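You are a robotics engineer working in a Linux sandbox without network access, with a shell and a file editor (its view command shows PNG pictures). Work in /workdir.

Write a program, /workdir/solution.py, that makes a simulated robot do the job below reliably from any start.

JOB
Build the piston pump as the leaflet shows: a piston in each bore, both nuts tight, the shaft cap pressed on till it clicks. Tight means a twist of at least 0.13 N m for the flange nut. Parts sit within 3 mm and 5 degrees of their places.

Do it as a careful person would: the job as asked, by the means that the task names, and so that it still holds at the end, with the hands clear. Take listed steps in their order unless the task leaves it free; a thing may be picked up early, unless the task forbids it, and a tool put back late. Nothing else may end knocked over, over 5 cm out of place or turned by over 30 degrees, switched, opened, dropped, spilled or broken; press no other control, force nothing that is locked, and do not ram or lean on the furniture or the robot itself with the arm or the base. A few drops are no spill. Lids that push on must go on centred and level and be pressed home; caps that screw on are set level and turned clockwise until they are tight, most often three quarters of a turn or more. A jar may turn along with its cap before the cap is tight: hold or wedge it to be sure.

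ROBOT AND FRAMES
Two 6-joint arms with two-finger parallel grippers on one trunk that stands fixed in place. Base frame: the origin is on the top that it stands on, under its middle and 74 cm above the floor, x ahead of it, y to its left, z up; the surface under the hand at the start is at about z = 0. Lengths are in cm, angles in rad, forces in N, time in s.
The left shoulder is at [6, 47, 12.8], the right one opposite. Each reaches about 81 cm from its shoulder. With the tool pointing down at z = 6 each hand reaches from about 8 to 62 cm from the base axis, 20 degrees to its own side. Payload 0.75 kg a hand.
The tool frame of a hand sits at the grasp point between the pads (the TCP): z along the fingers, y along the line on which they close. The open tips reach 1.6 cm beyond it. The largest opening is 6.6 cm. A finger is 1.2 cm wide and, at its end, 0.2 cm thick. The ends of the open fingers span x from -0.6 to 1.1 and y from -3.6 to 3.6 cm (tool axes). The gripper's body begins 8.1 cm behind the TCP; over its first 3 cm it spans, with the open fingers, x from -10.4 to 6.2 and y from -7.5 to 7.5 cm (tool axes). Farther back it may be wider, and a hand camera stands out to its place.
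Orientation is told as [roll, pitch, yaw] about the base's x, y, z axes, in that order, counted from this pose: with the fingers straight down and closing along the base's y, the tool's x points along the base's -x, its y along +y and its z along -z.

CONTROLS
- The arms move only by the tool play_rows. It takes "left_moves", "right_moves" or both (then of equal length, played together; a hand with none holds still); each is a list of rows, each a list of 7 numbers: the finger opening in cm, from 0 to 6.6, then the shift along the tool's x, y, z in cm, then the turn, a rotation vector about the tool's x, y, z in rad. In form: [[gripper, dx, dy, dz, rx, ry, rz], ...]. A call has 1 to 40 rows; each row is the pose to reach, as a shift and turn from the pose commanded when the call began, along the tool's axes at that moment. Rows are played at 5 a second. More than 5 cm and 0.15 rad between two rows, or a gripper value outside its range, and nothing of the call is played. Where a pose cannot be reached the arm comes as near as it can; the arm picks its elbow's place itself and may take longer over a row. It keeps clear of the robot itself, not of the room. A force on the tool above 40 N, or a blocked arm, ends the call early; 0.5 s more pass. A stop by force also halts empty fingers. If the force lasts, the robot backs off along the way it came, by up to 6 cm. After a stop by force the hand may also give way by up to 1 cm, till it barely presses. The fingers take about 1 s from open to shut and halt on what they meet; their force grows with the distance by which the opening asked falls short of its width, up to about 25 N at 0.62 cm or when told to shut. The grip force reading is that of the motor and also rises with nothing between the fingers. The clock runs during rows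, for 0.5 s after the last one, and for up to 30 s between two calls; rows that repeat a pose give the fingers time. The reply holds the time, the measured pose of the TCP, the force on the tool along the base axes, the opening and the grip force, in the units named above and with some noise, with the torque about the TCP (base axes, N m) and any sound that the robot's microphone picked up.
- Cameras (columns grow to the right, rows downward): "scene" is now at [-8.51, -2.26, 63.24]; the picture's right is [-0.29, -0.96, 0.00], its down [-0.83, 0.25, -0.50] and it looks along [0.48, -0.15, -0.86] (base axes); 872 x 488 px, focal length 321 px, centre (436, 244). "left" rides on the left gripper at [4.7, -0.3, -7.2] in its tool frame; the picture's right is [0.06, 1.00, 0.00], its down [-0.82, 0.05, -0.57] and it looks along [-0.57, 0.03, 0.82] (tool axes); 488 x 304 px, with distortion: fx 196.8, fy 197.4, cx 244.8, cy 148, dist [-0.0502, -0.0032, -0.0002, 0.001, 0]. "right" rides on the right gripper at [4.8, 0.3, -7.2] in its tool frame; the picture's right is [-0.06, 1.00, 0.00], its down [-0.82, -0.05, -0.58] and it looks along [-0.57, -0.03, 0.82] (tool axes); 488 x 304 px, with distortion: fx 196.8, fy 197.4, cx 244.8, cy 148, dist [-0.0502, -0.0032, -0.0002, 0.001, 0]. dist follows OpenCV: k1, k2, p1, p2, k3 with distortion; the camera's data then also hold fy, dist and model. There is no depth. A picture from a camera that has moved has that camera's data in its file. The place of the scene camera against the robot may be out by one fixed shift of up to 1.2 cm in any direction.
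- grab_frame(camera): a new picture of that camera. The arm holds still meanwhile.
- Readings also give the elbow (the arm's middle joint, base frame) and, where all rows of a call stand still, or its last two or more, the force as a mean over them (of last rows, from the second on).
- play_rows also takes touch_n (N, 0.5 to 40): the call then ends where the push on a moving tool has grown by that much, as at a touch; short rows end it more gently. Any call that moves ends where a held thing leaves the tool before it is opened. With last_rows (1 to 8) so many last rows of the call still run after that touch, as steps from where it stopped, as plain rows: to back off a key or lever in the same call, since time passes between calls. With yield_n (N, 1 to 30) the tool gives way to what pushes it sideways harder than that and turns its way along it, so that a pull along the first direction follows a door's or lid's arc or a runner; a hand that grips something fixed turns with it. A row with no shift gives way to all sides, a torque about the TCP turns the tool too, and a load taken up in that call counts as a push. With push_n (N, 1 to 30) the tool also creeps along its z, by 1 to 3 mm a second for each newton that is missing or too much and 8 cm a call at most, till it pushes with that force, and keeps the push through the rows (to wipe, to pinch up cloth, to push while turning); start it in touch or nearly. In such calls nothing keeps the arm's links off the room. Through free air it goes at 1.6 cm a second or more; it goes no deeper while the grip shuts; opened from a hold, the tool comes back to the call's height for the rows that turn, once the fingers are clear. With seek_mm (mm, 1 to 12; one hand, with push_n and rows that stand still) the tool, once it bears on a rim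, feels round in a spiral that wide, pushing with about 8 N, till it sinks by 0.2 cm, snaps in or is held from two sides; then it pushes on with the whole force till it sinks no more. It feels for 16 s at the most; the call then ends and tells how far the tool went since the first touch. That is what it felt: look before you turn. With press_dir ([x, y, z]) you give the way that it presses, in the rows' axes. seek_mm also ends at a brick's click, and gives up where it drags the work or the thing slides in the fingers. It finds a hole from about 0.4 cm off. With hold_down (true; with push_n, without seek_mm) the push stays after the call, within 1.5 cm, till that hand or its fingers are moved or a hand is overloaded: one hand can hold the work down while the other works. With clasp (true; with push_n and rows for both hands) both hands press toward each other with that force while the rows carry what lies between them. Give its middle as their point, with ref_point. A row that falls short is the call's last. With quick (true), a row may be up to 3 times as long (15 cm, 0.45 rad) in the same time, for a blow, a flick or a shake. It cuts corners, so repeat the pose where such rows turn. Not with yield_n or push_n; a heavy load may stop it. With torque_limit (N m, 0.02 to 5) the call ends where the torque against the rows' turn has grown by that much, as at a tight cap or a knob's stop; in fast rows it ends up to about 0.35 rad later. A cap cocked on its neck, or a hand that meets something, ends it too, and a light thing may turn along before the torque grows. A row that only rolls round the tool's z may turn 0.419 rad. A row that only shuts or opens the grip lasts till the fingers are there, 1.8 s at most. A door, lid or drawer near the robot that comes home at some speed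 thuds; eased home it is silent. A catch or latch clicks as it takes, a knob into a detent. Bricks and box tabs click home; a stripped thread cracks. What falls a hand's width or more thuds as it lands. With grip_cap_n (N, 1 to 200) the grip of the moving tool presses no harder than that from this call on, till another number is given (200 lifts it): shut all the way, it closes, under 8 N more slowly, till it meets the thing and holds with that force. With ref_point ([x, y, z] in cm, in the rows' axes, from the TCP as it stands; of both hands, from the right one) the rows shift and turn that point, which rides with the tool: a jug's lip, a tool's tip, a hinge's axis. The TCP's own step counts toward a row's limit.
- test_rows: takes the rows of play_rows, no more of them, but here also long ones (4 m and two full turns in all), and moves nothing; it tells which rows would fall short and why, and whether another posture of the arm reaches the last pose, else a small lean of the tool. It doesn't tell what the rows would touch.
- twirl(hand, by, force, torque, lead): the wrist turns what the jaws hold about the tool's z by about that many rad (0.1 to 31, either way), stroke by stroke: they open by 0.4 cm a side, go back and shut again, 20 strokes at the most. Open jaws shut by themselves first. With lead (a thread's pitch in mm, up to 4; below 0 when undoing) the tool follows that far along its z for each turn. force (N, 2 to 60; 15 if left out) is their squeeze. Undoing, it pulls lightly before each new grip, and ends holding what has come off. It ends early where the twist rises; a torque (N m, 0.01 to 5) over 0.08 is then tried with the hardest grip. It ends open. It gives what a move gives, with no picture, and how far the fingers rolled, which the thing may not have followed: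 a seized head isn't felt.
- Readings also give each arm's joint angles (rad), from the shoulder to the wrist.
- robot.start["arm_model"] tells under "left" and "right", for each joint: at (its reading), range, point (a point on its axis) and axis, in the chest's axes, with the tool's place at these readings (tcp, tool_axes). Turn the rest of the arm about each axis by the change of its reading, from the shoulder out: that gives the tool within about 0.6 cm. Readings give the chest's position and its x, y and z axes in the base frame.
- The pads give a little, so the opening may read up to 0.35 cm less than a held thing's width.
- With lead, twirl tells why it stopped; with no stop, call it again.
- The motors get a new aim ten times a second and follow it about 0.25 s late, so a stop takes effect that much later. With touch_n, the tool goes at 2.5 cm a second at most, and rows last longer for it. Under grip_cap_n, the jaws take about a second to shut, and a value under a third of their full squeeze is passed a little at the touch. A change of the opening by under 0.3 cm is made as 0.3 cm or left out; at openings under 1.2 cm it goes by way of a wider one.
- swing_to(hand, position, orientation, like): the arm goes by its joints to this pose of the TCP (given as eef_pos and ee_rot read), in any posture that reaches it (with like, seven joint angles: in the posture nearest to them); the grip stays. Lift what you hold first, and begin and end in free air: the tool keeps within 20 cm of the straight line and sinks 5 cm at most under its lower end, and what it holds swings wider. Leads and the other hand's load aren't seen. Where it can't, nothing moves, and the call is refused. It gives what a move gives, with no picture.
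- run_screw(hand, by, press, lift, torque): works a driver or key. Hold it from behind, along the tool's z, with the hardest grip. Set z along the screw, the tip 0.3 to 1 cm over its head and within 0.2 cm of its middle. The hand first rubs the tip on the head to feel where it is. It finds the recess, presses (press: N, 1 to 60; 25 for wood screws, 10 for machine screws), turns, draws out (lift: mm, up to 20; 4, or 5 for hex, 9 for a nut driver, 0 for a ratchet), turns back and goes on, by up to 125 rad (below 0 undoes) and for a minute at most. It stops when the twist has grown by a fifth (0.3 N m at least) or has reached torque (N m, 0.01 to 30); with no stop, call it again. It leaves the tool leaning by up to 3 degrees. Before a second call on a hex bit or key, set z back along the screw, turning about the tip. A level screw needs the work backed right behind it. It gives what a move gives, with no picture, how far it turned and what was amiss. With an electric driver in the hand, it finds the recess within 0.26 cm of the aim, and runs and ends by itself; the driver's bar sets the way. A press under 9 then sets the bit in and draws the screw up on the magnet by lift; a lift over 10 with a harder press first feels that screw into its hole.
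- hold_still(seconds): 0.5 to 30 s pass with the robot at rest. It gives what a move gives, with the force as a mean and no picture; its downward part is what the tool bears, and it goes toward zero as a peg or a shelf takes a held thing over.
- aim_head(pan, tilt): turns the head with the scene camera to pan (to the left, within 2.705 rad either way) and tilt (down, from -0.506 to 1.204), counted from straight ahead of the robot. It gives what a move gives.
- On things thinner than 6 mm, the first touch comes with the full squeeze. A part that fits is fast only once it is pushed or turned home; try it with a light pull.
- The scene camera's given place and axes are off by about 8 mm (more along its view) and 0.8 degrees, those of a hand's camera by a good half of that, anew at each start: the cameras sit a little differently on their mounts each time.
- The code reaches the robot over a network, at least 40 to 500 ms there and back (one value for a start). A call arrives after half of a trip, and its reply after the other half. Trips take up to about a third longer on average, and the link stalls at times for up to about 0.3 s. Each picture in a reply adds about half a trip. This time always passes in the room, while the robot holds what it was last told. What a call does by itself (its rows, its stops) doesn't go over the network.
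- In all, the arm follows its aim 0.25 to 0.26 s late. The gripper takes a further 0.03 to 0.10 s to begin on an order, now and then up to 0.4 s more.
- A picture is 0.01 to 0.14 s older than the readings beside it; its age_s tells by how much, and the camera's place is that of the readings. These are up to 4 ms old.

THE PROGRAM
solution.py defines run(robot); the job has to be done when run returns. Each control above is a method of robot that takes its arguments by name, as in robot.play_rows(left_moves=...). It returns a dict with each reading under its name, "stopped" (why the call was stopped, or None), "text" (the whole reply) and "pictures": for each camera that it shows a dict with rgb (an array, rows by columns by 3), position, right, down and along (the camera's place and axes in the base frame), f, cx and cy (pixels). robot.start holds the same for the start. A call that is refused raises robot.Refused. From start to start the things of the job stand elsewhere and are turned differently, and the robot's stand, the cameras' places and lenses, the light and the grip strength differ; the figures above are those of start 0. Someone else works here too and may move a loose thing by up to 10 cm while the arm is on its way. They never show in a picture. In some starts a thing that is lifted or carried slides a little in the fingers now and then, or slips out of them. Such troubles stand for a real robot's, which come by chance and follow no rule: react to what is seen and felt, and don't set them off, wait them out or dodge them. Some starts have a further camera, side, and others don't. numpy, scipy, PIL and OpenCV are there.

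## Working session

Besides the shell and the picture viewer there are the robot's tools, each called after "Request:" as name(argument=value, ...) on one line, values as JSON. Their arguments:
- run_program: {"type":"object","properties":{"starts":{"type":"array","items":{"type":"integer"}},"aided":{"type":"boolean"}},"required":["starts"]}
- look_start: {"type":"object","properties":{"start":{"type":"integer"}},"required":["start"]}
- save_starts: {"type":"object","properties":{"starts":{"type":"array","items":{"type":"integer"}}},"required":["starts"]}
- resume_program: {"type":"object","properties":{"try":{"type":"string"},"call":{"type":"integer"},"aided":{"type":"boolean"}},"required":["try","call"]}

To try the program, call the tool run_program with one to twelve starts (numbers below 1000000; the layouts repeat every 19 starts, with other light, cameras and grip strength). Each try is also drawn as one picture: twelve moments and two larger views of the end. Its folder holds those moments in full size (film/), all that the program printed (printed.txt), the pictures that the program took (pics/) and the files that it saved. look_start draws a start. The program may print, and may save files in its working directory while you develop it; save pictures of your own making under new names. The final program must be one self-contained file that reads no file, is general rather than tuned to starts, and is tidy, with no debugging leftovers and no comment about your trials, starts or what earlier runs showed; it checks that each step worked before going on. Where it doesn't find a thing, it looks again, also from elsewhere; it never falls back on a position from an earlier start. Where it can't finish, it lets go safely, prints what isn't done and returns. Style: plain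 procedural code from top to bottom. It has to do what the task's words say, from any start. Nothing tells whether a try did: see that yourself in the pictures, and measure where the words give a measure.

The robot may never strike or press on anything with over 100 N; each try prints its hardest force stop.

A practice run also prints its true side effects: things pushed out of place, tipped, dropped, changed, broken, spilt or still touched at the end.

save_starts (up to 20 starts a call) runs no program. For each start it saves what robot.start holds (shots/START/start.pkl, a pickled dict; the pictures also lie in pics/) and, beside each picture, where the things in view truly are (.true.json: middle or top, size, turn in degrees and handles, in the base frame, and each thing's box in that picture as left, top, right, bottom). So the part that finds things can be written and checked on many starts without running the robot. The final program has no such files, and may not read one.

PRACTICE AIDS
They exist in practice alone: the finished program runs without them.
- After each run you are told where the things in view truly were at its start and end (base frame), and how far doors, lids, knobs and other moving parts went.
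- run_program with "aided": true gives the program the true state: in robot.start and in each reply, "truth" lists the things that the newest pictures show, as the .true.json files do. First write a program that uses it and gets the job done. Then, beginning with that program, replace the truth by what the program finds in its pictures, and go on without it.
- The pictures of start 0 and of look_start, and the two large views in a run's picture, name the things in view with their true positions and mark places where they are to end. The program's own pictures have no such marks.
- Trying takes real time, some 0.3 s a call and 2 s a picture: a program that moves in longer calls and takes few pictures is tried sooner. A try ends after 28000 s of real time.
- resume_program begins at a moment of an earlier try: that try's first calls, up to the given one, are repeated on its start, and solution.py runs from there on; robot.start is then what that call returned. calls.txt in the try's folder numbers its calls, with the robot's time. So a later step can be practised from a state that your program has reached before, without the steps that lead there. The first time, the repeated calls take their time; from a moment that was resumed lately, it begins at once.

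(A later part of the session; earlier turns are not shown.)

```bash
cd /workdir/dev && cat src/h_special.py src/i_main.py; cat src/c_vision.py
```

```text
# ---------------------------------------------------------------- pistons, nuts and cap

STROKE = TURN / 6
DROP_PER_STROKE = 0.025
TIGHT = 0.21
ROLL = np.eye(6)[5]


def tops_of(names):
    return np.array([moved(pose_of(name), np.array([0, 0, part_of(name).height])) for name in names])


def check_seats(hand, seats, home=False):
    """Sees how high each of these parts stands in its seat."""
    view = look(hand)
    for name, seat in seats.items():
        if not find_on_seat(view, name, seat, home):
            raise Mishap(name)


def press(seats, beyond):
    """Presses one or two parts with the fingertips until they are home or this far beyond. Gives the height that is left:
    from above, touch tells that better than sight."""
    names = list(seats)
    seat, tops = seats[names[0]], tops_of(names)
    home = seat_pose(seat)[2, 3] + part_of(names[0]).height
    middle, across = tops.mean(0), tops[-1] - tops[0]
    headings = np.arctan2(across[1], across[0]) + TURN / 4 + np.arange(0, TURN, TURN / (2 if len(names) == 2 else 16))
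    opening = 2.3 if 'bearing' in seats else max(0.3, norm(across) - 0.25)
    hand, (tool, _) = easiest([[tool_pose((*middle[:2], z + 0.4), heading, tilt) @ frame(-TIP) for z in (middle[2], home)]
                               for heading in headings for tilt in TILTS], 3.2, opening, names)
    tips = TIP + (0.4 * (lean_of(tool @ POINTING_DOWN) > 0.1), 0, 0.1)

    def over(points, height):
        pose = tool.copy()
        pose[:3, 3] = (*points.mean(0)[:2], points[:, 2].max() + height) - tool[:3, :3] @ tips
        return pose
    ARMS[hand]['opening'] = opening
    travel(hand, over(tops, 3.4))
    check_seats(hand, seats)
    if not all(is_seated(name, seats[name]) for name in names):
        return np.inf
    use_trim(hand, 'press', kind_of(names[0]))
    doubt = max(0, tops[:, 2].max() - tops_of(names)[:, 2].max())
    dive(hand, over(tops_of(names), doubt + 1.3), tips)
    refit_round(look(hand), seat)
    line_up(hand, over(tops_of(names), doubt + 0.5), tips, 0.1)
    homes = np.array(places_of(names)) if kind_of(names[0]) == 'piston' else tops_of(names)
    homes[:, 2] = home - beyond
    left = push_down(hand, over(homes, 0), tips, 4.2) - beyond
    slide(hand, raised(pose_of(hand), tops[:, 2].max() + 3.4 - moved(pose_of(hand), tips)[2]), 1.0)
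    loosen_pump()
    check_seats(hand, seats, left < 0.5)
    return left


def press_in(seats, clicks=0):
    """Brings one or two push-fit parts into their seats and presses them home, with as many clicks as they should give."""
    clicks += STATE['clicks']
    for attempt in range(6):
        for name, seat in seats.items():
            install(name, seat)
        try:
            if press(seats, 0.6 * (STATE['clicks'] < clicks)) < 0.25 + 0.05 * attempt and STATE['clicks'] >= clicks:
                break
        except Mishap as mishap:
            recover(mishap.args[0])
    else:
        raise Stuck(f'the {name} does not go home')
    for name, seat in seats.items():
        place_body(name, seat.carrier, seat.pose, IN_PLACE * PLAY['shaft'])


def fit_pistons(numbers):
    """The loose retainer tips if one piston is pushed into it alone. So the first two are stood on opposite holes and
    pressed in together; they then hold the retainer for the others."""
    release = 4.0 if len(numbers) == 2 else 1.8
    press_in({f'piston {number + 1}': Seat('barrel', upright(*polar(BORE_CIRCLE, number * TURN / 7), 1.1), 4.3, release)
              for number in numbers})


def is_tight(hand, end):
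    """Turns on in small steps until the twist stays high, or the nut's corners begin to force the jaws apart."""
    arm, twists, width = ARMS[hand], [0, 0], ARMS[hand]['width']
    while arm['command'][5] < end + 0.3:
        reply = send(hand, [arm['command'] + 0.03 * ROLL] * 2)
        twists.append(abs(np.dot(reply[hand + '_wrist_torque'], pose_of(hand)[:3, 2])))
        width = min(width, arm['width'])
        if min(twists[-3:]) > TIGHT or arm['width'] > width + 0.045:
            return np.mean(twists[-3:]) > 0.16
        if len(twists) > 6 and np.mean(twists[-4:]) < 0.09:
            break
    return False


def run_nut(name, hand, first, angle):
    """Screws a nut down by rolling the wrist to and fro, and tells whether it got tight. The jaws begin open round it."""
    arm, nut, lag = ARMS[hand], BODIES[name]['pose'], np.array([0, 0, -0.1])
    widest = part_of(name).width + 0.15 + 0.6 * lean_of(first @ POINTING_DOWN)

    def goal():
        return raised(pose_of('base') @ first, nut[2, 3])

    def stroke_start():
        q = motor_angles(hand, frame(lag) @ goal())
        return q + (leads(hand, q)[1] + arm['trim']['angles']) * (1 - ROLL)
    start = stroke_start()
    send(hand, [start + angle * ROLL])
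    for _ in range(48):
        lag = np.clip(lag + 0.5 * miss(hand, goal(), TIP * (0, 0, 1)), -0.7, 0.7)
        set_grip(hand, 0)
        if not part_of(name).width - 0.25 < arm['width'] < widest:
            return False
        angles = np.linspace(angle, STROKE, 2 + int((STROKE - angle) / (0.1 if nut[2, 3] < 5.4 else 0.22)))[1:]
        if send(hand, [start + turned * ROLL for turned in angles], torque_limit=0.13)['stopped']:
            return is_tight(hand, start[5] + STROKE)
        if arm['width'] > widest:
            return False
        nut[2, 3], arm['opening'] = max(5.2, nut[2, 3] - DROP_PER_STROKE), 2.6
        end, start, angle = arm['command'], stroke_start(), 0
        send(hand, [end, start + STROKE * ROLL, start])
    return False


def check_nut(hand, name):
    view = look(hand)
    refit_round(view, Seat('base', None, 0))
    loosen(name, (0.03, 0.03, 0.03, 0.005, 0.005, 0.25))
    if not track(view, name, (0.05, 0.05, 0.4, 0.02, 0.02, 0.2)):
        raise Mishap(name)


def tighten(name, side):
    """The fingers have room for a sixth of a turn only, facing the housing and leaning a little away from it.
    At the edge of its reach the hand also has to lean aside, and then grips higher to stay off the nut's flange."""
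    stud = pose_of('base') @ upright(side * STUD, 0, 0.4, np.pi * (side > 0))
    starts = [raised(stud, np.clip(0.8 * np.hypot(away, aside) - 0.06, 0, 0.25)) @ frame(rotation=(aside, -away, 0))
              @ tool_pose((0, 0, 0), heading + STROKE / 2) @ frame(-TIP * (0, 0, 1))
              for away, aside, heading in grid((0.08, 0, 0.16, 0.3), (0, -0.1, 0.1, -0.2, 0.2), (0, -0.15, 0.15, -0.3, 0.3))
              if aside or not heading]
    hand, (first, _) = easiest([[raised(start, 5.2), raised(start, 5.2) @ upright(yaw=STROKE)] for start in starts],
                               3.3, 2.6, [name], 0.3)
    first = inv(pose_of('base')) @ raised(first, -5.2)
    facing = yaw_of(first @ upright(yaw=STROKE / 2))

    def above(height, angle):
        return raised(pose_of('base') @ first, BODIES[name]['pose'][2, 3] + height) @ upright(yaw=angle)
    ARMS[hand]['opening'] = 2.8
    travel(hand, above(4.0, STROKE / 2))
    check_nut(hand, name)
    angle = (facing - yaw_of(BODIES[name]['pose']) + 0.08) % STROKE - 0.08
    use_trim(hand, 'turn', name)
    dive(hand, above(1.8, angle), TIP)
    line_up(hand, above(0.05, angle), TIP, 0.12)
    tight = run_nut(name, hand, first, angle)
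    BODIES[name]['pose'] = upright(side * STUD, 0, BODIES[name]['pose'][2, 3], yaw_of(relative(hand, 'base')[0]) + STROKE / 2)
    let_go(hand, 2.8, 3.5)
    check_nut(hand, name)
    return tight and BODIES[name]['pose'][2, 3] < 5.6


def fit_nut(name, side):
    for _ in range(16):
        if not on_pump(name):
            install(name, Seat('base', upright(side * STUD, 0, 5.2), 1.8, 1.1))
        try:
            if tighten(name, side):
                return
        except Mishap as mishap:
            recover(mishap.args[0])
    raise Stuck(f'{name} does not get tight')




# ---------------------------------------------------------------- the job

def nearer_stud():
    """The side of the base whose stud is nearer to the nuts."""
    return 1 if 'nut 1' not in BODIES or relative('nut 1', 'base')[0][0, 3] > 0 else -1


def fit_nuts():
    side = nearer_stud()
    fit_nut('nut 1', side)
    fit_nut('nut 2', -side)


STEPS = [
    ('valve plate', install, 'valve plate', Seat('base', upright(z=4.0), 1.6)),
    ('barrel', install, 'barrel', Seat('base', upright(z=4.6), 1.0)),
    ('collar', install, 'collar', Seat('barrel', upright(z=4.0), 1.0)),
    ('retainer', install, 'retainer', Seat('barrel', upright(z=4.9), 0.5)),
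    *[(f'piston in bore {numbers[0] + 1}', fit_pistons, numbers) for numbers in ((0, 3), (5,), (1,), (4,), (6,), (2,))],
    ('shaft', press_in, {'shaft': Seat('barrel', upright(z=1.0), 4.4, 0.1)}),
    ('thrust plate', install, 'thrust plate', Seat('barrel', upright(z=5.85), 5.95)),
    ('bearing', press_in, {'bearing': Seat('barrel', upright(z=6.4), 5.4, 4.3)}),
    ('housing', install, 'housing', Seat('base', upright(z=4.0), 7.0)),
    ('nuts', fit_nuts),
    ('cap', press_in, {'cap': Seat('barrel', upright(z=10.25), 1.55, 0.25)}, 1),
]


def clear_hands():
    """Sets down what is still held and takes both hands away from the work."""
    for arm in ARMS.values():
        if arm['held']:
            recover(arm['held'])
    if STATE['busy']:
        park(STATE['busy'])


def run(robot):
    begin(robot)
    done = 0
    try:
        look_round()
        for _, action, *arguments in STEPS:
            action(*arguments)
            done += 1
    except (Stuck, robot.Refused) as trouble:
        print(f'Stopped, because {trouble}. Not done:', ', '.join(step[0] for step in STEPS[done:]))
    try:
        clear_hands()
    except (Stuck, Mishap, robot.Refused) as trouble:
        print('The hands could not be cleared:', trouble)
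# ---------------------------------------------------------------- fitting edge models to pictures

BORDER = np.array([26, 16])
RANDOM = np.random.default_rng(0)


def has_toppled(name):
    return not BODIES[name]['parent'] and is_lying(BODIES[name]['pose'])


def shape_of(name):
    if kind_of(name) in SLIM and has_toppled(name):
        return SLIM[kind_of(name)]
    if kind_of(name) in SHAPES:
        return SHAPES[kind_of(name)]
    return fingers(ARMS[BODIES[name]['parent']]['width']) if name.endswith('fingers') else []


def solids_of(names, origin):
    """The faces of these bodies' solids, in the frame whose pose is given."""
    found = [np.zeros((0, FACES, 4))]
    for name in names:
        faces = np.array(pieces_of(shape_of(name), 'solid')).reshape(-1, FACES, 4)
        pose = inv(origin) @ pose_of(name)
        normals = faces[..., :3] @ pose[:3, :3].T
        found.append(np.dstack([normals, faces[..., 3] + normals @ pose[:3, 3]]))
    return np.concatenate(found)


def hidden(points, eye, solids, skip, grow):
    """Which points the solids hide from the eye. Each line of sight starts a little way off its point."""
    sight = eye - points
    start = points + skip * sight / norm(sight, axis=1, keepdims=True)
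    normals = solids[..., :3].reshape(-1, 3).T.astype(np.float32)
    outside = start.astype(np.float32) @ normals - (solids[..., 3].ravel() + grow).astype(np.float32)
    rate = sight.astype(np.float32) @ normals
    crossing = (-outside / np.where(np.abs(rate) < 1e-6, 1e-6, rate)).reshape(len(points), -1, FACES)
    entering = (rate <= -1e-6).reshape(crossing.shape)
    return (np.where(entering, crossing, 0).max(2, initial=0) < np.where(entering, 1, crossing).min(2, initial=1)).any(1)


def edges_of(name, eye):
    """A body's edges as points with tangents, its outlines as seen from the eye included (all in its own frame)."""
    shape, lying = shape_of(name), has_toppled(name)
    edges = pieces_of(shape, 'edge')
    for x, y, radius, bottom, top in pieces_of(shape, 'wall'):
        facing = np.arctan2(eye[1] - y, eye[0] - x)
        spread = np.arccos(radius / max(radius, np.hypot(eye[0] - x, eye[1] - y)))
        for angle in (facing + spread, facing - spread) if spread > 0.3 and (lying or top - bottom > 0.8) else ():
            foot = np.add((x, y), polar(radius, angle))
            edges += pieces_of(line((*foot, bottom), (*foot, top), 0.12 if lying else 0.4), 'edge')
    return np.vstack(edges)


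def children(name):
    return [other for other, body in BODIES.items() if body['parent'] == name]


def project(view, points):
    return points[..., :2] / np.maximum(points[..., 2:], 1.0) * view['focal'] + view['centre']


def sample(image, pixels, how=cv2.INTER_LINEAR):
    return cv2.remap(image, pixels.astype(np.float32), None, how, borderMode=cv2.BORDER_CONSTANT)


def visible_edges(view, name):
    """The edges of a body, and for a rack those of its parts, that the picture should show; and their share of all."""
    origin = pose_of(name)
    camera = inv(origin) @ pose_of(view['camera'])
    group = [name] + (children(name) if name in RACKS else [])
    edges = []
    for member in group:
        pose = inv(origin) @ pose_of(member)
        edges.append(carried(pose, edges_of(member, (inv(pose) @ camera)[:3, 3])))
    edges = np.vstack(edges)
    if not name.endswith('fingers'):
        edges = edges[~hidden(edges[:, :3], camera[:3, 3], solids_of(group, origin), 0.08, -0.01)]
    total = len(edges)
    points = moved(inv(camera), edges[:, :3])
    edges = edges[(points[:, 2] > 2) & (sample(view['valid'], project(view, points)[None])[0] > 0.99)]
    others = solids_of([other for other in BODIES if other not in group], origin)
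    if len(edges):
        edges = edges[~hidden(edges[:, :3], camera[:3, 3], others, 0.35, 0.1)]
    return edges, len(edges) / max(total, 1)


def linearised(view, edges, pose):
    """The edges' pixels and unit normals, and how the pixels move with the body's pose."""
    points = moved(pose, edges[:, :3])
    scale = view['focal'][:, None] / points[:, 2, None, None]
    by_point = scale * np.concatenate([np.tile(np.eye(2), (len(points), 1, 1)), -points[:, :2, None] / points[:, 2:, None]], 2)
    by_shift = by_point @ pose[:3, :3]
    along = (by_shift @ edges[:, 3:, None])[..., 0]
    normals = np.c_[-along[:, 1], along[:, 0]] / (norm(along, axis=1, keepdims=True) + 1e-9)
    return project(view, points), normals, np.concatenate([by_shift, np.cross(edges[:, None, :3], by_shift)], 2)


def doubled(normals):
    return np.stack([normals[..., 0] ** 2 - normals[..., 1] ** 2, 2 * normals[..., 0] * normals[..., 1]], -1)


def edge_field(view, blur):
    if blur not in view['fields']:
        view['fields'][blur] = cv2.GaussianBlur(view['fields'][0], (0, 0), blur)
    return view['fields'][blur]


def likely_poses(view, edges, pose, cov):
    """Samples poses from the prior and narrows them down to those whose edges fall on edges of the picture."""
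    edges = edges[::1 + len(edges) // 220]
    _, normals, motion = linearised(view, edges, pose)
    stiffness = np.einsum('nki,nkj->ij', motion, motion) / len(edges)
    reach = np.sqrt(np.trace(stiffness @ cov))
    if reach < 0.8:
        return [pose]
    prior, weights = inv(cov), doubled(normals)
    trials = RANDOM.standard_normal((int(np.clip(reach * 150, 300, 2000)), 6)) @ np.linalg.cholesky(cov).T * 1.3
    blurs = [blur for blur in (4, 2.5, 1.5, 0.8) if blur < max(0.9, reach / 2.5)] + [0.8]
    for blur in blurs:
        points = edges[:, :3] + trials[:, None, :3] + np.cross(trials[:, None, 3:], edges[:, :3])
        scores = (sample(edge_field(view, blur), project(view, moved(pose, points))) * weights).mean((1, 2))
        scores -= 0.0008 * np.einsum('ki,ij,kj->k', trials, prior, trials)
        best = []
        for trial in trials[np.argsort(-scores)[:200]]:
            gaps = np.array(best).reshape(-1, 6) - trial
            if len(best) < 16 and np.all(np.einsum('ki,ij,kj->k', gaps, stiffness, gaps) > (0.6 + blur / 2) ** 2):
                best.append(trial)
        step = np.linalg.cholesky(inv(3 * prior + 4 * stiffness / blur ** 2))
        trials = np.vstack([best, np.repeat(best, 30, 0) + RANDOM.standard_normal((len(best) * 30, 6)) @ step.T])
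    return [pose] + [pose @ frame(trial[:3], trial[3:]) for trial in best[:4]]


def nearest_edges(view, pixels, normals, window):
    """How far along its normal each point finds an edge of the picture, and how clear that edge is."""
    steps = np.arange(-window - 1, window + 1.01, 0.5)
    strip = sample(view['image'], pixels[:, None] + normals[:, None] * steps[:, None], cv2.INTER_CUBIC)
    slope, steps = norm(strip[:, 2:] - strip[:, :-2], axis=2), steps[2:-2]
    before, middle, after = slope[:, :-2], slope[:, 1:-1], slope[:, 2:]
    merit = (middle >= before) * (middle > after) * np.sqrt(middle) * np.exp(-0.75 * (steps / window) ** 2)
    pick = np.arange(len(pixels)), merit.argmax(1)
    bend = np.minimum(before[pick] - 2 * middle[pick] + after[pick], -1e-6)
    offsets = steps[pick[1]] + np.clip(0.25 * (before[pick] - after[pick]) / bend, -0.25, 0.25)
    agreement = (sample(view['fields'][0], (pixels + normals * offsets[:, None])[None])[0] * doubled(normals)).sum(1)
    return offsets, (merit[pick] > 0) * np.clip(1.6 * agreement - 0.1, 0, 1)


def refined(view, edges, pose, prior_pose, cov):
    """Pulls a pose onto the picture's edges. Gives its merit, the share of edges found, the pose and its covariance."""
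    prior = inv(cov)
    worth = min(1, 50 / len(edges)) / 0.3 ** 2
    for window in (3, 2.5, 2, 2, 1.5):
        pixels, normals, motion = linearised(view, edges, pose)
        offsets, clarity = nearest_edges(view, pixels, normals, window)
        slopes = np.einsum('nk,nki->ni', normals, motion)
        away, step = twist(inv(prior_pose) @ pose), np.zeros(6)
        for _ in range(3):
            weights = worth * clarity / (1 + ((offsets - slopes @ step) / (0.35 * window)) ** 2)
            known = prior + slopes.T @ (slopes * weights[:, None])
            step = np.linalg.solve(known, slopes.T @ (weights * offsets) - prior @ away)
        pose = pose @ frame(step[:3], step[3:])
    support = np.mean(clarity * np.exp(-((offsets - slopes @ step) / 0.9) ** 2))
    return support - 0.002 * (away + step) @ prior @ (away + step), support, pose, inv(known)


def best_fit(view, name, search=None):
    """Fits one body. The search for it spans the filter's doubt, or at most the given one."""
    edges, share = visible_edges(view, name)
    if len(edges) < 12:
        return {'merit': 0.0, 'support': 0.0, 'share': 0.0}
    pose, _, cov = relative(name, view['camera'])
    span = cov if search is None else inv(inv(cov) + np.diag(np.array(search) ** -2.0))
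    fits = [refined(view, edges, guess, pose, cov) for guess in likely_poses(view, edges, pose, span)]
    return dict(zip(('merit', 'support', 'pose', 'cov'), max(fits, key=lambda found: found[0])), share=share, count=len(edges))


def fit(view, name, least=0.45, search=None):
    """Fits one body and, if enough of its edges are there, takes the result into the filter."""
    found = best_fit(view, name, search)
    if found['merit'] >= least:
        take_in(name, view['camera'], found['pose'], found['cov'])
    return found['merit'] >= least


def evidence(view):
    """How far a picture bears out the whole scene: edges that are there count for it, and missing ones against it."""
    total = 0
    for name, body in BODIES.items():
        known = kind_of(name) in SHAPES and name != 'leaflet' and body['parent'] not in RACKS
        edges = visible_edges(view, name)[0] if known else []
        if len(edges):
            pixels, normals, _ = linearised(view, edges, inv(pose_of(view['camera'])) @ pose_of(name))
            offsets, clarity = nearest_edges(view, pixels, normals, 1.5)
            total += np.sum(clarity * np.exp(-(offsets / 0.9) ** 2) - 0.3)
    return total


def evidence_with(view, name, found):
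    """The evidence with a body at a fitted pose. A body gains nothing here by borrowing the edges of another."""
    body = BODIES[name]
    pose, body['pose'] = body['pose'], inv(pose_of(body['parent'])) @ pose_of(view['camera']) @ found['pose']
    total, body['pose'] = evidence(view), pose
    return total


def track(view, name, *shifts):
    """Fits a body that may have shifted in one of these ways. It has, if that explains the picture clearly better."""
    found, cov = best_fit(view, name), STATE['cov']
    kept = cov
    for shift in shifts:
        STATE['cov'] = cov.copy()
        loosen(name, shift)
        shifted = best_fit(view, name)
        if shifted['merit'] > max(found['merit'] + 0.07, 0.45):
            margin = 0.08 * found['count'] * (found['merit'] >= 0.4)
            if evidence_with(view, name, shifted) > evidence_with(view, name, found) + margin:
                found, kept = shifted, STATE['cov']
    STATE['cov'] = kept
    if found['merit'] >= 0.4:
        take_in(name, view['camera'], found['pose'], found['cov'])
    return found['merit'] >= 0.4


def view_of(hand, picture):
    """Undistorts a hand camera's picture and works out its edge directions."""
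    axes = Rotation.from_matrix(np.transpose([picture['right'], picture['down'], picture['along']])).as_rotvec()
    ARMS[hand]['q'] = joints_for(hand, frame(picture['position'] - ARMS[hand]['camera shift'], axes) @ inv(MOUNTS[hand]))
    lens = np.array([[picture['f'], 0, picture['cx']], [0, picture.get('fy', picture['f']), picture['cy']], [0, 0, 1]])
    pinhole = lens.copy()
    pinhole[:2, 2] += BORDER
    rgb = np.asarray(picture['rgb'], np.float32)
    size = tuple((rgb.shape[1::-1] + 2 * BORDER).tolist())
    source = cv2.initUndistortRectifyMap(lens, np.array(picture.get('dist', np.zeros(5))), None, pinhole, size, cv2.CV_32FC2)[0]
    valid = cv2.erode(sample(np.ones(rgb.shape[:2], np.float32), source), np.ones((7, 7)))
    image = cv2.GaussianBlur(cv2.remap(rgb, source, None, cv2.INTER_CUBIC, borderMode=cv2.BORDER_REPLICATE), (0, 0), 0.55)
    evened = 255 * (np.maximum(cv2.GaussianBlur(image, (0, 0), 0.5) + 12, 0) / 255) ** 0.7
    across, down = cv2.Sobel(evened, -1, 1, 0) / 8, cv2.Sobel(evened, -1, 0, 1) / 8
    field = np.dstack([(across ** 2 - down ** 2).sum(2), (2 * across * down).sum(2)])
    field *= (valid / ((across ** 2 + down ** 2).sum(2) + 6.0 ** 2))[..., None]
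    return {'hand': hand, 'camera': hand + ' camera', 'q': ARMS[hand]['q'], 'image': image, 'valid': valid,
            'fields': {0: field}, 'focal': np.diag(pinhole)[:2], 'centre': pinhole[:2, 2]}


def look(hand):
    return view_of(hand, STATE['robot'].grab_frame(camera=hand)['pictures'][hand])
```

```bash
cd /workdir/dev && cat stat3.py; python3 stat3.py 'piston \d' 066 067 072 2>&1 | tail -60; cat tr.sh; cat harness.py
```

```text
import sys,re,glob
want=sys.argv[1]
for f in sorted(sum((glob.glob('/workdir/runs/%s_*/trace.txt'%r) for r in sys.argv[2:]),[])):
    run=f.split('/')[-2].replace('_start','_'); L=[l for l in open(f).read().split('\n') if not l.strip().startswith('fit')]
    on=False; out=''
    for i,l in enumerate(L):
        if re.match(r'PUT %s (barrel|base)'%want,l): on=True; out=''; last=None; holds=0; h0=None
        if not on: continue
        l=l.strip(); num=lambda s:[float(x) for x in re.search(r'\[(.*?)\]',s)[1].split()]
        if l.startswith('dive'): last=num(l); n=l.split()[1]; lows=[]
        if l.startswith('lower'): lows.append(num(l.split('lag')[1]))
        if l.startswith('hold'):
            holds+=1; h=num(l)
            if holds>2 and holds%2==1: out+=' | %s %s %s turn %.2f'%(n,last,' '.join('%.0f/%.0f'%(x[0],x[2]) for x in lows[:4]),((h[3]-h0[3])**2+(h[4]-h0[4])**2)**.5)
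            h0=h
        if l.startswith('rests') or 'MISHAP' in l: print(run,out,'MISHAP' if 'MISHAP' in l else ''); on=False
072_105  | 227 [0.9, -1.0, 2.6] 2/5 2/2 2/4 2/4 turn 0.04 
072_105  | 261 [1.1, -0.4, 1.5] 1/2 1/2 3/2 3/4 turn 0.01 
072_105  | 297 [0.5, -0.1, 1.6] 1/4 2/2 2/3 1/4 turn 0.04 
072_105  | 333 [-0.0, -0.5, 4.5] 1/8 2/11 3/11 3/10 turn 0.00 MISHAP
072_106  
072_106  
072_106  | 201 [1.1, -0.3, 3.4] 2/5 3/6 3/6 4/9 turn 0.06 
072_106  | 241 [0.5, -0.4, 3.2] 1/4 1/4 2/4 2/4 turn 0.04 
072_106  | 280 [0.9, 0.3, 4.1] 1/5 1/5 2/7 2/6 turn 0.04 
072_106  | 320 [1.6, 0.4, 3.4] 2/5 2/3 2/3 1/4 turn 0.04 
072_106  | 358 [0.8, 0.1, 3.5] 1/3 2/4 2/5 2/4 turn 0.01 
072_110  
072_110  
072_110  | 207 [0.9, 0.3, 2.7] 1/4 1/4 2/5 2/4 turn 0.03 
072_110  | 242 [1.2, -0.0, 2.2] 2/5 2/3 2/4 1/5 turn 0.01 
072_110  | 279 [0.5, -0.2, 2.9] 1/5 2/4 2/1 2/2 turn 0.04 
072_110  | 315 [0.6, 0.3, 2.6] 1/4 2/4 2/5 1/5 turn 0.06 
072_110  | 351 [1.0, 0.0, 2.3] 1/3 2/4 2/5 2/4 turn 0.05 
072_111  
072_111  
072_111  | 222 [-0.0, -0.2, 1.8] 0/2 0/2 0/2 turn 0.01 
072_111  | 256 [0.1, -0.5, 0.6] 0/3 0/3 1/3 turn 0.00 
072_111  | 291 [1.9, -0.6, 3.6] 2/4 2/7 2/4 3/7 turn 0.01 
072_111  | 330 [0.6, -0.7, 1.8] 1/3 1/4 2/4 1/3 turn 0.04 
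072_111  | 367 [1.1, -1.1, 1.1] 2/3 2/4 2/4 2/4 turn 0.07 
072_112  
072_112  
072_112  | 198 [0.4, 0.7, 3.6] 2/5 2/4 4/7 3/5 turn 0.03 
072_112  | 235 [0.5, 0.1, 2.4] 1/3 1/2 2/5 2/3 turn 0.01 
072_112  | 269 [0.4, 0.4, 3.1] 1/8 2/8 3/9 3/4 turn 0.02 
072_112  | 314 [0.8, 1.3, 2.8] 2/7 2/8 2/6 2/8 turn 0.08 
072_112  | 352 [1.1, 0.3, 3.1] 2/4 2/2 2/5 2/7 turn 0.02 
072_113  
072_113  
072_113  | 220 [0.4, 0.1, 1.1] 1/3 1/4 2/3 1/4 turn 0.02 
072_113  | 254 [0.4, 0.1, 1.6] 0/3 1/3 1/3 1/3 turn 0.01 
072_113  | 287 [0.4, 0.3, 1.9] 1/4 1/4 1/4 2/4 turn 0.01 
072_113  | 320 [0.7, 0.3, 1.8] 1/2 1/4 2/4 2/4 turn 0.02 
072_113  | 355 [0.6, -0.4, 2.7] 1/4 1/3 1/4 1/3 turn 0.04 
072_95  
072_95  
072_95  | 205 [0.0, -0.4, 1.5] -0/3 0/4 1/5 2/4 turn 0.01 
072_95  | 240 [0.7, -0.7, 2.1] 1/4 1/3 2/5 2/3 turn 0.01 
072_95  | 275 [1.1, -0.3, 2.3] 1/2 2/2 1/-1 turn 0.05 
072_95  | 308 [0.9, -0.4, 2.2] 1/6 1/6 1/6 2/5 turn 0.01 
072_95  | 347 [1.9, -0.3, 3.6] 1/6 1/1 1/2 1/1 turn 0.00 
072_96  
072_96  
072_96  | 194 [0.4, 1.3, 2.6] 1/4 1/4 1/3 1/4 turn 0.02 
072_96  | 234 [0.6, 0.6, 2.8] 0/4 1/3 1/5 1/6 turn 0.01 
072_96  | 271 [0.2, 0.1, 1.6] 0/1 1/2 0/2 0/2 turn 0.02 
072_96  | 307 [-0.5, 0.0, 0.5] -0/2 0/4 1/4 1/5 turn 0.01 
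072_96  | 343 [-0.1, -0.1, 2.0] 0/4 0/3 0/4 1/4 turn 0.02 
072_99  
072_99  
072_99  | 243 [1.0, 0.0, 2.8] 1/4 1/3 1/3 2/4 turn 0.03 
072_99  | 280 [0.5, 0.2, 2.5] 1/4 1/4 1/2 0/5 turn 0.01 
072_99  | 315 [0.4, 0.5, 1.9] 1/3 2/6 2/5 2/5 turn 0.01 
072_99  | 351 [-0.1, 0.1, 1.9] 0/5 1/5 0/3 1/5 turn 0.01 
072_99  | 387 [0.0, -0.5, 2.2] -0/-0 -0/2 -0/2 -0/2 turn 0.01 
#!/bin/bash
# tr.sh run first last [nofit]: trace lines between call numbers
python3 - "$@" <<'P'
import sys,re
run,a,b=sys.argv[1],int(sys.argv[2]),int(sys.argv[3]); n=0
for l in open('/workdir/runs/%s/trace.txt'%run):
    m=re.match(r'\s*(look|dive|lower|travel|grip|pushed|S|STOPPED) (\d+)',l)
    if m: n=int(m[2])
    if a<=n<=b and not(len(sys.argv)>4 and re.match(r'\s*fit (%s)'%('.' if sys.argv[4]=='all' else sys.argv[4]),l)): print(re.sub(r' +',' ',l.rstrip())[:150])
P


# ---- dev harness
import pickle as _pk, time as _time, traceback as _tb, types as _ty
np.set_printoptions(precision=2,suppress=True,linewidth=220)
_LOG=[]; _OFFSET=[0]; _OUT=[]; _V=[1]; _VIEW=[]; _CK={}; _EV=[]
def _N(): return len(_LOG)-1+_OFFSET[0]
def _p(*a): _OUT.append(' '.join(str(x) for x in a))
def _ev(*a): _p('!!',*a); _EV.append('%d '%_N()+' '.join(str(x) for x in a))
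def _wrap(robot):
    w=_ty.SimpleNamespace(start=robot.start,Refused=robot.Refused); _LOG.append(('start',{},robot.start))
    def mk(n):
        def f(**kw):
            _flush()
            try: r=getattr(robot,n)(**kw)
            except robot.Refused as e:
                _LOG.append((n,kw,str(e))); _ev('REFUSED',n,e); raise
            _LOG.append((n,kw,r)); STATE['reply']=r if 't' in r else STATE.get('reply')
            if r.get('stopped'): (_p if 'torque' in r['stopped'] else _ev)('STOPPED',_N(),r['stopped'][:90])
            for l in r.get('text','').split('\n'):
                if n!='test_rows' and any(k in l for k in ('ound','heard','short','could not','click')): _ev('TEXT',l[:100])
            return r
        return f
    for n in('play_rows','test_rows','grab_frame','twirl','swing_to','hold_still','aim_head'): setattr(w,n,mk(n))
    return w
def _dump(): return _pk.dumps((ARMS,BODIES,{k:v for k,v in STATE.items() if k not in('robot','views','reply')}))
def _t(): return (STATE.get('reply') or {}).get('t')
def ck(tag):
    _CK[tag]=(_N(),_dump()); _p('== checkpoint',tag,'call',_N(),'t',_t(),'cpu %.0f'%_time.process_time())
def restore(robot,blob):
    a,b,s=_pk.loads(blob); ARMS.update(a); BODIES.update(b); STATE.update(s); STATE['robot']=robot
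    for k,v in dict(clicks=0,leads=[],aimed=None,shunned=[],last_seen={},stock={n for n in BODIES if BODIES[n]['parent'] in RACKS}).items(): STATE.setdefault(k,v)
    for h,a in ARMS.items():
        a.setdefault('in step',True)
        q=joints_for(h,read_tool(robot.start,h))
        if np.abs(q-a['q']).max()>0.012: _ev('DESYNC',h,q-a['q']); a['command']=a['command']+q-a['q']; a['q']=q; a['in step']=False
def _step(k,label,action):
    def w(*args):
        _p('STEP',k,label); STATE['label']=label
        try: action(*args)
        except Exception as e: _ev('FAIL',label,repr(e),[(f.name,f.lineno) for f in _tb.extract_tb(e.__traceback__) if f.name[0]!='_' and f.name not in('f','run','main','w')][-5:]); ck('fail'); raise
        ck('s%d'%k)
    return w
STEPS[:]=[(s[0],_step(k,s[0],s[1]),*s[2:]) for k,s in enumerate(STEPS)]
def steps(first=0,last=99):
    for label,action,*args in STEPS[first:last+1]: action(*args)
whole=run
def run(robot):
    try: main(_wrap(robot)); _ev('END OK')
    except Exception as e: _ev('EXC',STATE.get('label'),repr(e),[(f.name,f.lineno) for f in _tb.extract_tb(e.__traceback__) if f.name[0]!='_' and f.name not in('f','run','main','w')][-5:])
    finally:
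        _flush(); ck('end'); _pk.dump(_LOG,open('log.pkl','wb')); _pk.dump(_CK,open('ck.pkl','wb')); open('trace.txt','w').write('\n'.join(_OUT)+'\n')
        print('\n'.join(e[:230] for e in _EV[-7:]))
def _debug():
    g=globals()
    def hook(name,after=None,before=None):
        fn=g[name]
        def w(*a,**k):
            pre=before(*a,**k) if before else None
            r=fn(*a,**k)
            if after: after(r,pre,*a,**k)
            return r
        g[name]=w
    def rad(hand,goal,pt): return (about_z(bearing_from(hand,goal[:3,3])).T@-miss(hand,goal,pt)*10).round(1)
    def bf(f,p0,view,name,search=None):
        if 'pose' in f: _p('    fit %-12s %.2f/%.2f'%(name,f['merit'],f['share']),twist(inv(p0)@f['pose']))
        if _VIEW and _VIEW[0] is view: _VIEW[2].append(name)
    hook('best_fit',bf,lambda view,name,search=None:relative(name,view['camera'])[0])
    hook('dive',lambda r,_,hand,goal,pt,*a,**k:_p('    dive',_N(),rad(hand,goal,pt),'rot',(twist(goal@inv(pose_of(hand)))[3:]*1e3).round(0),'n',ARMS[hand]['trim']['dives'],'trim',(ARMS[hand]['trim']['angles']*1e3).round(0)))
    def lk(v,_,hand): _VIEW[:]=[v,_N(),[]]; _p('  look',_N(),hand)
    hook('look',lk)
    hook('set_grip',lambda r,_,hand,o:_p('  grip',_N(),o,'-> width',r[hand+'_width'],'force',r[hand+'_grasp_force']))
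    hook('travel',lambda r,_,hand,tool:_p('  travel',_N(),hand,tool[:3,3],'miss',miss(hand,tool,TIP),'t',_t()))
    hook('lower',lambda r,_,hand,goal,s=0:_p('    lower',_N(),pose_of(hand)[:3,3],'lag',rad(hand,goal,TIP),r[hand+'_force']))
    hook('push_down',lambda r,_,hand,goal,pt,o:_p('  pushed',_N(),'left %.2f'%r,rad(hand,goal,pt)))
    hook('take',None,lambda name,hand,grip:_p('TAKE',name,hand,'tilt %.2f'%np.arccos(-grip[2,2]),pose_of(name)[:3,3]))
    hook('put',lambda r,_,name,seat:_p('  rests',name,twist(off_seat(name,seat))),lambda name,seat:_p('PUT',name,seat.carrier,twist(seat.pose)))
    hook('check_hold',lambda r,_,name,*a:_p('  hold',r,twist(POINTING_DOWN@BODIES[name]['pose'])))
    hook('retainer_tilt',lambda r,_,name:_p('    tilt %.3f'%r))
    hook('press',lambda r,_,*a:_p('  pressed',r),lambda seats,b:_p('PRESS',list(seats)))
    hook('find_on_seat',lambda r,_,view,name,seat,*a:_p('  onseat',name,r,twist(off_seat(name,seat)) if r else ''))
    hook('evidence',lambda r,_,view:_p('    fit ev %.0f'%r))
    hook('look_at',None,lambda point,height,turn=0:_p('  LOOK AT',point,height,turn))
    hook('slide',lambda r,_,hand,goal,s=0:_p('    slide',_N(),pose_of(hand)[:3,3]))
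    hook('check_nut',lambda r,_,hand,name:_p('  nut',twist(BODIES[name]['pose'])))
    hook('recover',None,lambda name:(_ev('MISHAP',name,[f.name for f in _tb.extract_tb(__import__('sys').exc_info()[2]) if f.name not in('w','f')][-3:],pose_of(name)[:3,3] if name in BODIES else ''),ck('mishap%d'%_N())))
    hook('look_round',lambda *a:(_p('  SURVEY',[(n,twist(pose_of(n))[[0,1,5]]) for n in (*LANDMARKS,'leaflet') if n in BODIES]),ck('survey')))
    hook('lose',None,lambda name:_p('    fit LOSE',name))
    hook('find',lambda r,_,name,*a:_ev('FOUND',name,BODIES[name]['parent'],twist(pose_of(name))))
    hook('hand_over',None,lambda name,seat:_p('HAND OVER',name))
    hook('tighten',lambda r,_,*a:_p('  TIGHT',r))
    def sd(r,_,hand,cmds,openings=(),**o):
        import sys
        if sys._getframe(2).f_code.co_name in('run_nut','is_tight'): _p('    S',_N(),pose_of(hand)[:3,3],'q6 %.3f'%ARMS[hand]['q'][5],((ARMS[hand]['command']-ARMS[hand]['q'])*1000).round().astype(int),r[hand+'_wrist_torque'][2],r[hand+'_force'],r[hand+'_width'],r['t'])
    hook('send',sd)
def _flush():
    if _V and _VIEW:
        view,n,names=_VIEW; _VIEW.clear(); S=2
        im=cv2.resize(np.clip(view['image'],0,255).astype(np.uint8),None,fx=S,fy=S,interpolation=cv2.INTER_CUBIC)[...,::-1].copy()
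        col=((255,0,255),(0,255,255),(0,255,0),(0,0,255),(255,255,0))
        for k,nm in enumerate(dict.fromkeys(names)):
            if nm not in BODIES: continue
            e,_=visible_edges(view,nm)
            for u in project(view,moved(inv(pose_of(view['camera']))@pose_of(nm),e[:,:3])): cv2.circle(im,tuple(np.round(((u+.5)*S-.5)*16).astype(int).tolist()),12,col[k%5],-1,cv2.LINE_AA,4)
        cv2.imwrite('o%03d.jpg'%n,im,[1,88])
_debug()
```

```bash
cd /workdir/dev && python3 stat3.py 'piston \d' 066 067 072 2>&1 | grep '|' | awk '{ if ($0 ~ /MISHAP/ || gsub(/\|/,"|")>1) print }' | cut -c1-260; python3 stat3.py 'piston \d' 066 067 072 | grep -c '|'; ./tr.sh 072_start104 380 425 all; echo ------; ./tr.sh 072_start105 318 350 'base|barrel|LOSE|ev'
```

```text
066_43  | 323 [-0.3, -0.7, 2.9] 2/6 4/11 4/11 turn 0.04 | 334 [-0.3, -1.1, 3.9] 3/7 4/12 4/12 turn 0.10 | 344 [0.6, 0.3, 1.3] 2/5 3/6 4/7 4/5 turn 0.00 
066_55  | 212 [1.4, -0.5, 2.3] 2/7 3/12 turn 0.01 | 221 [1.5, 0.4, 1.9] 2/8 1/13 turn 0.01 | 234 [0.6, -0.4, 4.4] 0/5 1/11 2/9 3/9 turn 0.04 
066_56  | 322 [0.7, -0.6, 4.9] 2/6 5/8 5/12 turn 0.00 | 332 [1.9, 1.4, 3.0] 2/5 3/7 4/6 4/8 turn 0.03 
067_88  | 363 [2.4, -0.3, 5.7] 3/8 4/12 turn 0.07 | 372 [1.0, 0.3, 2.7] 1/5 2/4 2/6 3/4 turn 0.00 
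067_89  | 215 [2.1, 0.8, 5.3] 2/8 4/11 4/12 turn 0.14 | 225 [2.0, -0.2, 4.1] 2/6 3/5 4/9 4/8 turn 0.07 
067_89  | 381 [2.5, -0.3, 4.4] 4/7 5/12 turn 0.15 | 389 [2.0, 0.0, 5.4] 3/8 3/12 turn 0.05 | 398 [0.5, -0.4, 3.0] 1/3 1/4 2/9 2/5 turn 0.04 
072_101  | 311 [3.2, -0.3, 6.8] 2/8 4/8 4/12 turn 0.08 | 321 [2.9, -0.1, 4.6] 4/8 6/11 3/13 turn 0.09 | 329 [1.1, -0.5, 2.8] 1/5 2/7 2/7 3/9 turn 0.02 
072_104  | 395 [1.9, -0.9, 4.4] 3/8 4/10 6/9 6/12 turn 0.07 | 405 [1.0, -0.6, 4.3] 2/8 4/12 turn 0.09 | 413 [1.3, -1.8, 4.3] 3/8 4/12 5/13 turn 0.25 MISHAP
072_105  | 333 [-0.0, -0.5, 4.5] 1/8 2/11 3/11 3/10 turn 0.00 MISHAP
169
 travel 380 right [23.26 13.02 14.13] miss [0.01 0.11 0.1 ] t 689.6
 look 381 right
 dive 382 [-0.8 -1.6 0.9] rot [-6. 4. 5.] n 3 trim [ 3. -2. 1. -13. -5. 9.]
 look 383 right
 dive 384 [ 0.3 -0.4 0.6] rot [-2. 1. 1.] n 4 trim [ 3. -1. 1. -12. -4. 9.]
 grip 385 0 -> width 1.22 force 33.3
 slide 386 [23.16 12.91 9.68]
 look 387 right
 hold True [-2.14 -0.01 -4.64 -0.48 0.19 -2.35]
PUT piston 3 barrel [-0.47 2.05 1.1 -0. -0. -2.24]
 travel 388 right [27.07 -3.18 18.08] miss [-0.07 -0.14 0.42] t 702.4
 look 389 right
 hold True [-2.13 -0.04 -4.68 -0.47 0.18 -2.35]
 dive 390 [1.5 1. 1. ] rot [-8. 0. 1.] n 3 trim [ 6. -4. 1. -12. -2. 10.]
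 look 391 right
 hold True [-2.13 -0.04 -4.66 -0.47 0.18 -2.35]
 dive 392 [0.8 0.6 1.1] rot [-8. 1. 2.] n 4 trim [ 6. -3. 0. -12. -0. 9.]
 dive 393 [1.3 0.6 0.5] rot [-6. -0. -1.] n 5 trim [ 6. -3. 0. -13. 2. 9.]
 dive 394 [-0.1 0.1 0.3] rot [-1. -0. 1.] n 6 trim [ 6. -2. -0. -13. 2. 8.]
 dive 395 [ 1.9 -0.9 4.4] rot [-10. 4. -0.] n 6 trim [ 6. -2. -0. -13. 2. 8.]
 lower 396 [27.32 -3.04 14.89] lag [ 2.9 -1.8 7.6] [2.5, 2.4, 10.0]
 lower 397 [27.39 -2.93 14.74] lag [ 4.3 -2. 10. ] [3.0, 3.5, 12.9]
 lower 398 [27.33 -3.07 14.49] lag [ 5.9 -3.6 9.1] [3.9, 7.0, 14.8]
 lower 399 [27.19 -3.08 14.47] lag [ 6.2 -2.3 11.5] [4.7, 6.8, 15.8]
 pushed 399 left 1.87 [ 3.4 -1.4 18.7]
 look 400 right
 hold True [-2.15 -0.1 -4.13 -0.54 0.19 -2.34]
 slide 401 [26.98 -3.13 15.31]
 look 402 right
 hold True [-2.2 -0.1 -4.08 -0.55 0.19 -2.33]
 dive 403 [0.6 0.9 0.2] rot [-3. -3. -1.] n 7 trim [ 6. -3. 0. -14. 3. 8.]
 dive 404 [0.6 0.3 0.3] rot [-2. 0. -3.] n 8 trim [ 6. -2. 0. -14. 3. 9.]
 dive 405 [ 1. -0.6 4.3] rot [-3. 10. -2.] n 8 trim [ 6. -2. 0. -14. 3. 9.]
 lower 406 [27.3 -3.13 14.44] lag [ 2.1 -1.5 8. ] [0.3, 2.3, 14.8]
 lower 407 [27.35 -2.98 14.4 ] lag [ 3.9 -1.3 12.1] [2.2, 3.9, 17.3]
 pushed 407 left 2.28 [ 4.8 -1.6 22.8]
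 look 408 right
 hold True [-2.43 -0.22 -3.91 -0.64 0.2 -2.3 ]
 slide 409 [27.26 -3.06 15.26]
 look 410 right
 hold True [-2.43 -0.22 -3.92 -0.65 0.2 -2.3 ]
 dive 411 [-0.3 0.8 -0.3] rot [ 1. -3. 2.] n 9 trim [ 5. -3. 0. -14. 3. 8.]
 dive 412 [-0.3 0.8 0.2] rot [0. 1. 2.] n 10 trim [ 4. -3. 0. -13. 2. 6.]
 dive 413 [ 1.3 -1.8 4.3] rot [-2. 9. -2.] n 10 trim [ 4. -3. 0. -13. 2. 6.]
 lower 414 [27.51 -2.97 14.38] lag [ 2.8 -3.2 7.6] [1.9, 1.9, 11.3]
 lower 415 [27.69 -2.95 14.32] lag [ 3.8 -4.8 12.1] [4.5, 0.5, 15.0]
 lower 416 [27.74 -2.88 14.28] lag [ 4.8 -5. 13.2] [5.5, 2.9, 16.8]
 pushed 416 left 2.18 [ 5.7 -5.5 21.8]
 look 417 right
 hold True [-3.05 -0.16 -3.33 -0.88 0.3 -2.25]
 slide 418 [27.61 -3.04 15.08]
 look 419 right
 hold True [-3.13 -0.09 -3.21 -0.89 0.33 -2.26]
!! MISHAP piston 3 ['carry', 'put', 'insert'] [26.57 -3.26 10.79]
== checkpoint mishap419 call 419 t 748.6 cpu 55
 travel 420 right [44. -6. 8.56] miss [ 0.15 -0.13 0.39] t 756.5
 lower 421 [43.89 -6.05 7.02] lag [-1.2 0.5 -4.6] [1.1, 1.1, 2.3]
 lower 422 [43.86 -5.91 5.93] lag [-1.2 2.1 -4. ] [1.8, 1.9, 1.8]
 lower 423 [44.05 -6.11 4.73] lag [-1.7 0.3 -5. ] [0.0, 0.3, 1.6]
 lower 424 [44.09 -5.99 4.4 ] lag [-0.9 0.2 -1.6] [0.7, -2.3, 4.7]
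 pushed 424 left -0.16 [ 0.5 -0.5 -1.6]
 grip 425 2.26 -> width 2.24 force 0.0
 slide 426 [43.84 -6.07 7.56]
 LOOK AT [44.04 -6.14 0. ] 24 0
------
 look 318 left
 fit left fingers 0.83/1.00 [-0. -0. -0. 0. 0. -0.]
 fit piston rack 0.76/0.73 [-0.01 -0.05 -0.05 0. 0. 0. ]
 fit piston rack 0.77/0.73 [-0.01 -0.05 -0.05 0. 0. 0. ]
 fit piston 7 0.54/0.69 [ 0.01 0.02 -0.05 -0. 0.01 -0. ]
 fit piston 7 0.51/0.69 [ 0.02 0.03 -0.05 -0. 0. -0. ]
 dive 319 [-0.5 -0.6 -0.1] rot [-1. -1. 4.] n 3 trim [-2. -1. 4. 0. -3. -2.]
 look 320 left
 fit left fingers 0.80/1.00 [-0. -0. -0. 0. 0. 0.]
 fit piston rack 0.70/0.70 [-0. 0.02 -0.02 0. 0. 0. ]
 fit piston rack 0.70/0.70 [-0.01 0.02 -0.02 0. 0. 0. ]
 fit piston 7 0.69/0.73 [ 0.02 -0. -0.04 -0. 0. -0. ]
 fit piston 7 0.70/0.73 [ 0.02 0. -0.05 -0. 0. -0. ]
 dive 321 [-1.2 -0.1 0.1] rot [1. 2. 5.] n 4 trim [-1. 0. 2. -0. -2. -4.]
 dive 322 [ 0.2 -1.4 1.4] rot [-1. -1. 1.] n 5 trim [-0. 1. 3. 0. -4. -3.]
 dive 323 [ 0. -1.3 -0.4] rot [1. 0. 1.] n 6 trim [ 1. 1. 3. 0. -3. -2.]
 grip 324 0 -> width 1.19 force 32.8
 slide 325 [17.64 14.23 9.91]
 look 326 left
 fit piston 7 0.48/0.85 [-0.06 0.16 -0.04 0.03 0.02 0. ]
 fit piston 7 0.49/0.85 [-0.05 0.16 -0.07 0.03 0.02 0. ]
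 fit piston 7 0.50/0.85 [-0.06 0.17 -0.07 0.03 0.02 0. ]
 hold True [-0.28 0.16 -4.8 0.03 0.02 -0.75]
PUT piston 7 barrel [ 1.31 -1.64 1.1 -0. -0. -3.14]
 travel 327 left [29.6 3.4 17.79] miss [ 0.16 -0.06 -0. ] t 578.8
 look 328 left
 fit retainer 0.75/0.40 [-0.01 0.02 0.01 -0. -0. -0. ]
 fit piston 7 0.49/0.81 [ 0.03 0.01 -0.01 0.01 -0.01 0. ]
 fit piston 7 0.49/0.81 [ 0.03 0.01 -0.02 0.01 -0.01 0. ]
 fit piston 7 0.50/0.81 [ 0.04 0.02 -0.01 0.01 -0.01 -0.01]
 hold True [-0.25 0.15 -4.81 0.03 0.01 -0.75]
 dive 329 [-0. -0.4 0.7] rot [-1. -0. -2.] n 3 trim [-2. 3. -1. 2. 3. -1.]
 look 330 left
 fit retainer 0.64/0.36 [-0. 0.02 0.01 -0. 0. -0. ]
 fit piston 7 0.49/0.81 [ 0. 0. -0.01 -0. 0. -0. ]
 fit piston 7 0.49/0.81 [ 0. 0. -0.01 -0. 0. -0. ]
 fit piston 7 0.49/0.81 [-0. 0. -0.04 -0. 0.01 -0. ]
 hold True [-0.25 0.15 -4.82 0.03 0.01 -0.75]
 dive 331 [ 0.3 -0.8 -0.8] rot [-3. 0. 3.] n 4 trim [-1. 2. 1. 1. 2. -1.]
 dive 332 [ 0.2 -0.5 -1. ] rot [-1. 3. 3.] n 5 trim [-1. 2. 0. 0. 3. -1.]
 dive 333 [-0. -0.5 4.5] rot [10. 7. 1.] n 5 trim [-1. 2. 0. 0. 3. -1.]
 lower 334 [29.56 3.27 14.61] lag [ 1. -1.2 7.6] [-2.1, 1.8, 9.0]
 lower 335 [29.58 3.14 14.56] lag [ 2.3 -1.6 10.9] [-1.3, -2.7, 12.5]
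 lower 336 [29.56 3.11 14.49] lag [ 2.6 -2. 10.8] [2.0, -7.7, 17.2]
 lower 337 [29.43 3.02 14.36] lag [ 2.7 -3.5 10.2] [0.5, -6.6, 17.5]
 lower 338 [29.38 3.07 14.29] lag [ 4.3 -5.9 10.7] [1.2, -9.3, 17.1]
 lower 339 [29.42 3.25 14.3 ] lag [ 2.9 -4.7 11.6] [1.1, -8.2, 16.4]
 pushed 339 left 2.00 [ 1.7 -2.7 20. ]
 look 340 left
 fit piston 7 0.14/0.60 [ 0.23 0.28 0.1 0.05 -0.04 0. ]
 fit piston 7 0.24/0.60 [ 0.19 0.27 1.07 0.04 -0.03 0. ]
 fit piston 7 0.22/0.60 [ 1.14 0.99 0.11 0.22 -0.21 -0.09]
 hold False [-0.25 0.15 -4.82 0.03 0.01 -0.75]
 slide 341 [29.39 3.34 15.99]
 look 342 left
 fit retainer 0.71/0.37 [-0.05 -0.02 0.02 -0. 0. 0.02]
 fit piston 7 0.24/0.78 [-0.03 -0.06 0.14 -0.05 0.05 -0. ]
 fit piston 7 0.33/0.78 [-0.8 -0.57 0.6 -0.13 0.17 -0.01]
 fit piston 7 0.42/0.78 [-0.8 -0.57 0.6 -0.13 0.17 -0.01]
 hold False [-0.25 0.15 -4.82 0.03 0.01 -0.75]
!! MISHAP piston 7 ['carry', 'put', 'insert'] [29.54 3.47 11.24]
== checkpoint mishap342 call 342 t 601.0 cpu 39
 travel 343 left [38. 6. 8.91] miss [-0.09 -0.16 0.02] t 607.9
 lower 344 [37.9 6.12 7.98] lag [-1.6 -0. -2.1] [-2.9, 4.9, -0.5]
 lower 345 [38.06 5.84 7.38] lag [ 0.7 -0.5 1. ] [-6.4, 8.0, -1.8]
 lower 346 [38.02 6.05 6.53] lag [-0.2 0.2 -1.5] [-0.5, 1.1, 0.8]
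 lower 347 [37.93 6.02 5.89] lag [-0.6 -0.5 0.6] [2.2, -1.6, 1.6]
 lower 348 [38.15 5.93 5.35] lag [1.2 0.5 1.6] [-3.2, 4.1, 0.5]
 lower 349 [37.96 6.08 4.6 ] lag [-0.2 0.4 -0.4] [1.3, -0.9, 2.1]
 pushed 349 left -0.31 [-0.8 0.2 -3.1]
 grip 350 2.3200000000000003 -> width 2.31 force 0.0
 slide 351 [37.92 6.01 8.29]
 LOOK AT [37.94 6.35 0. ] 24 0
```

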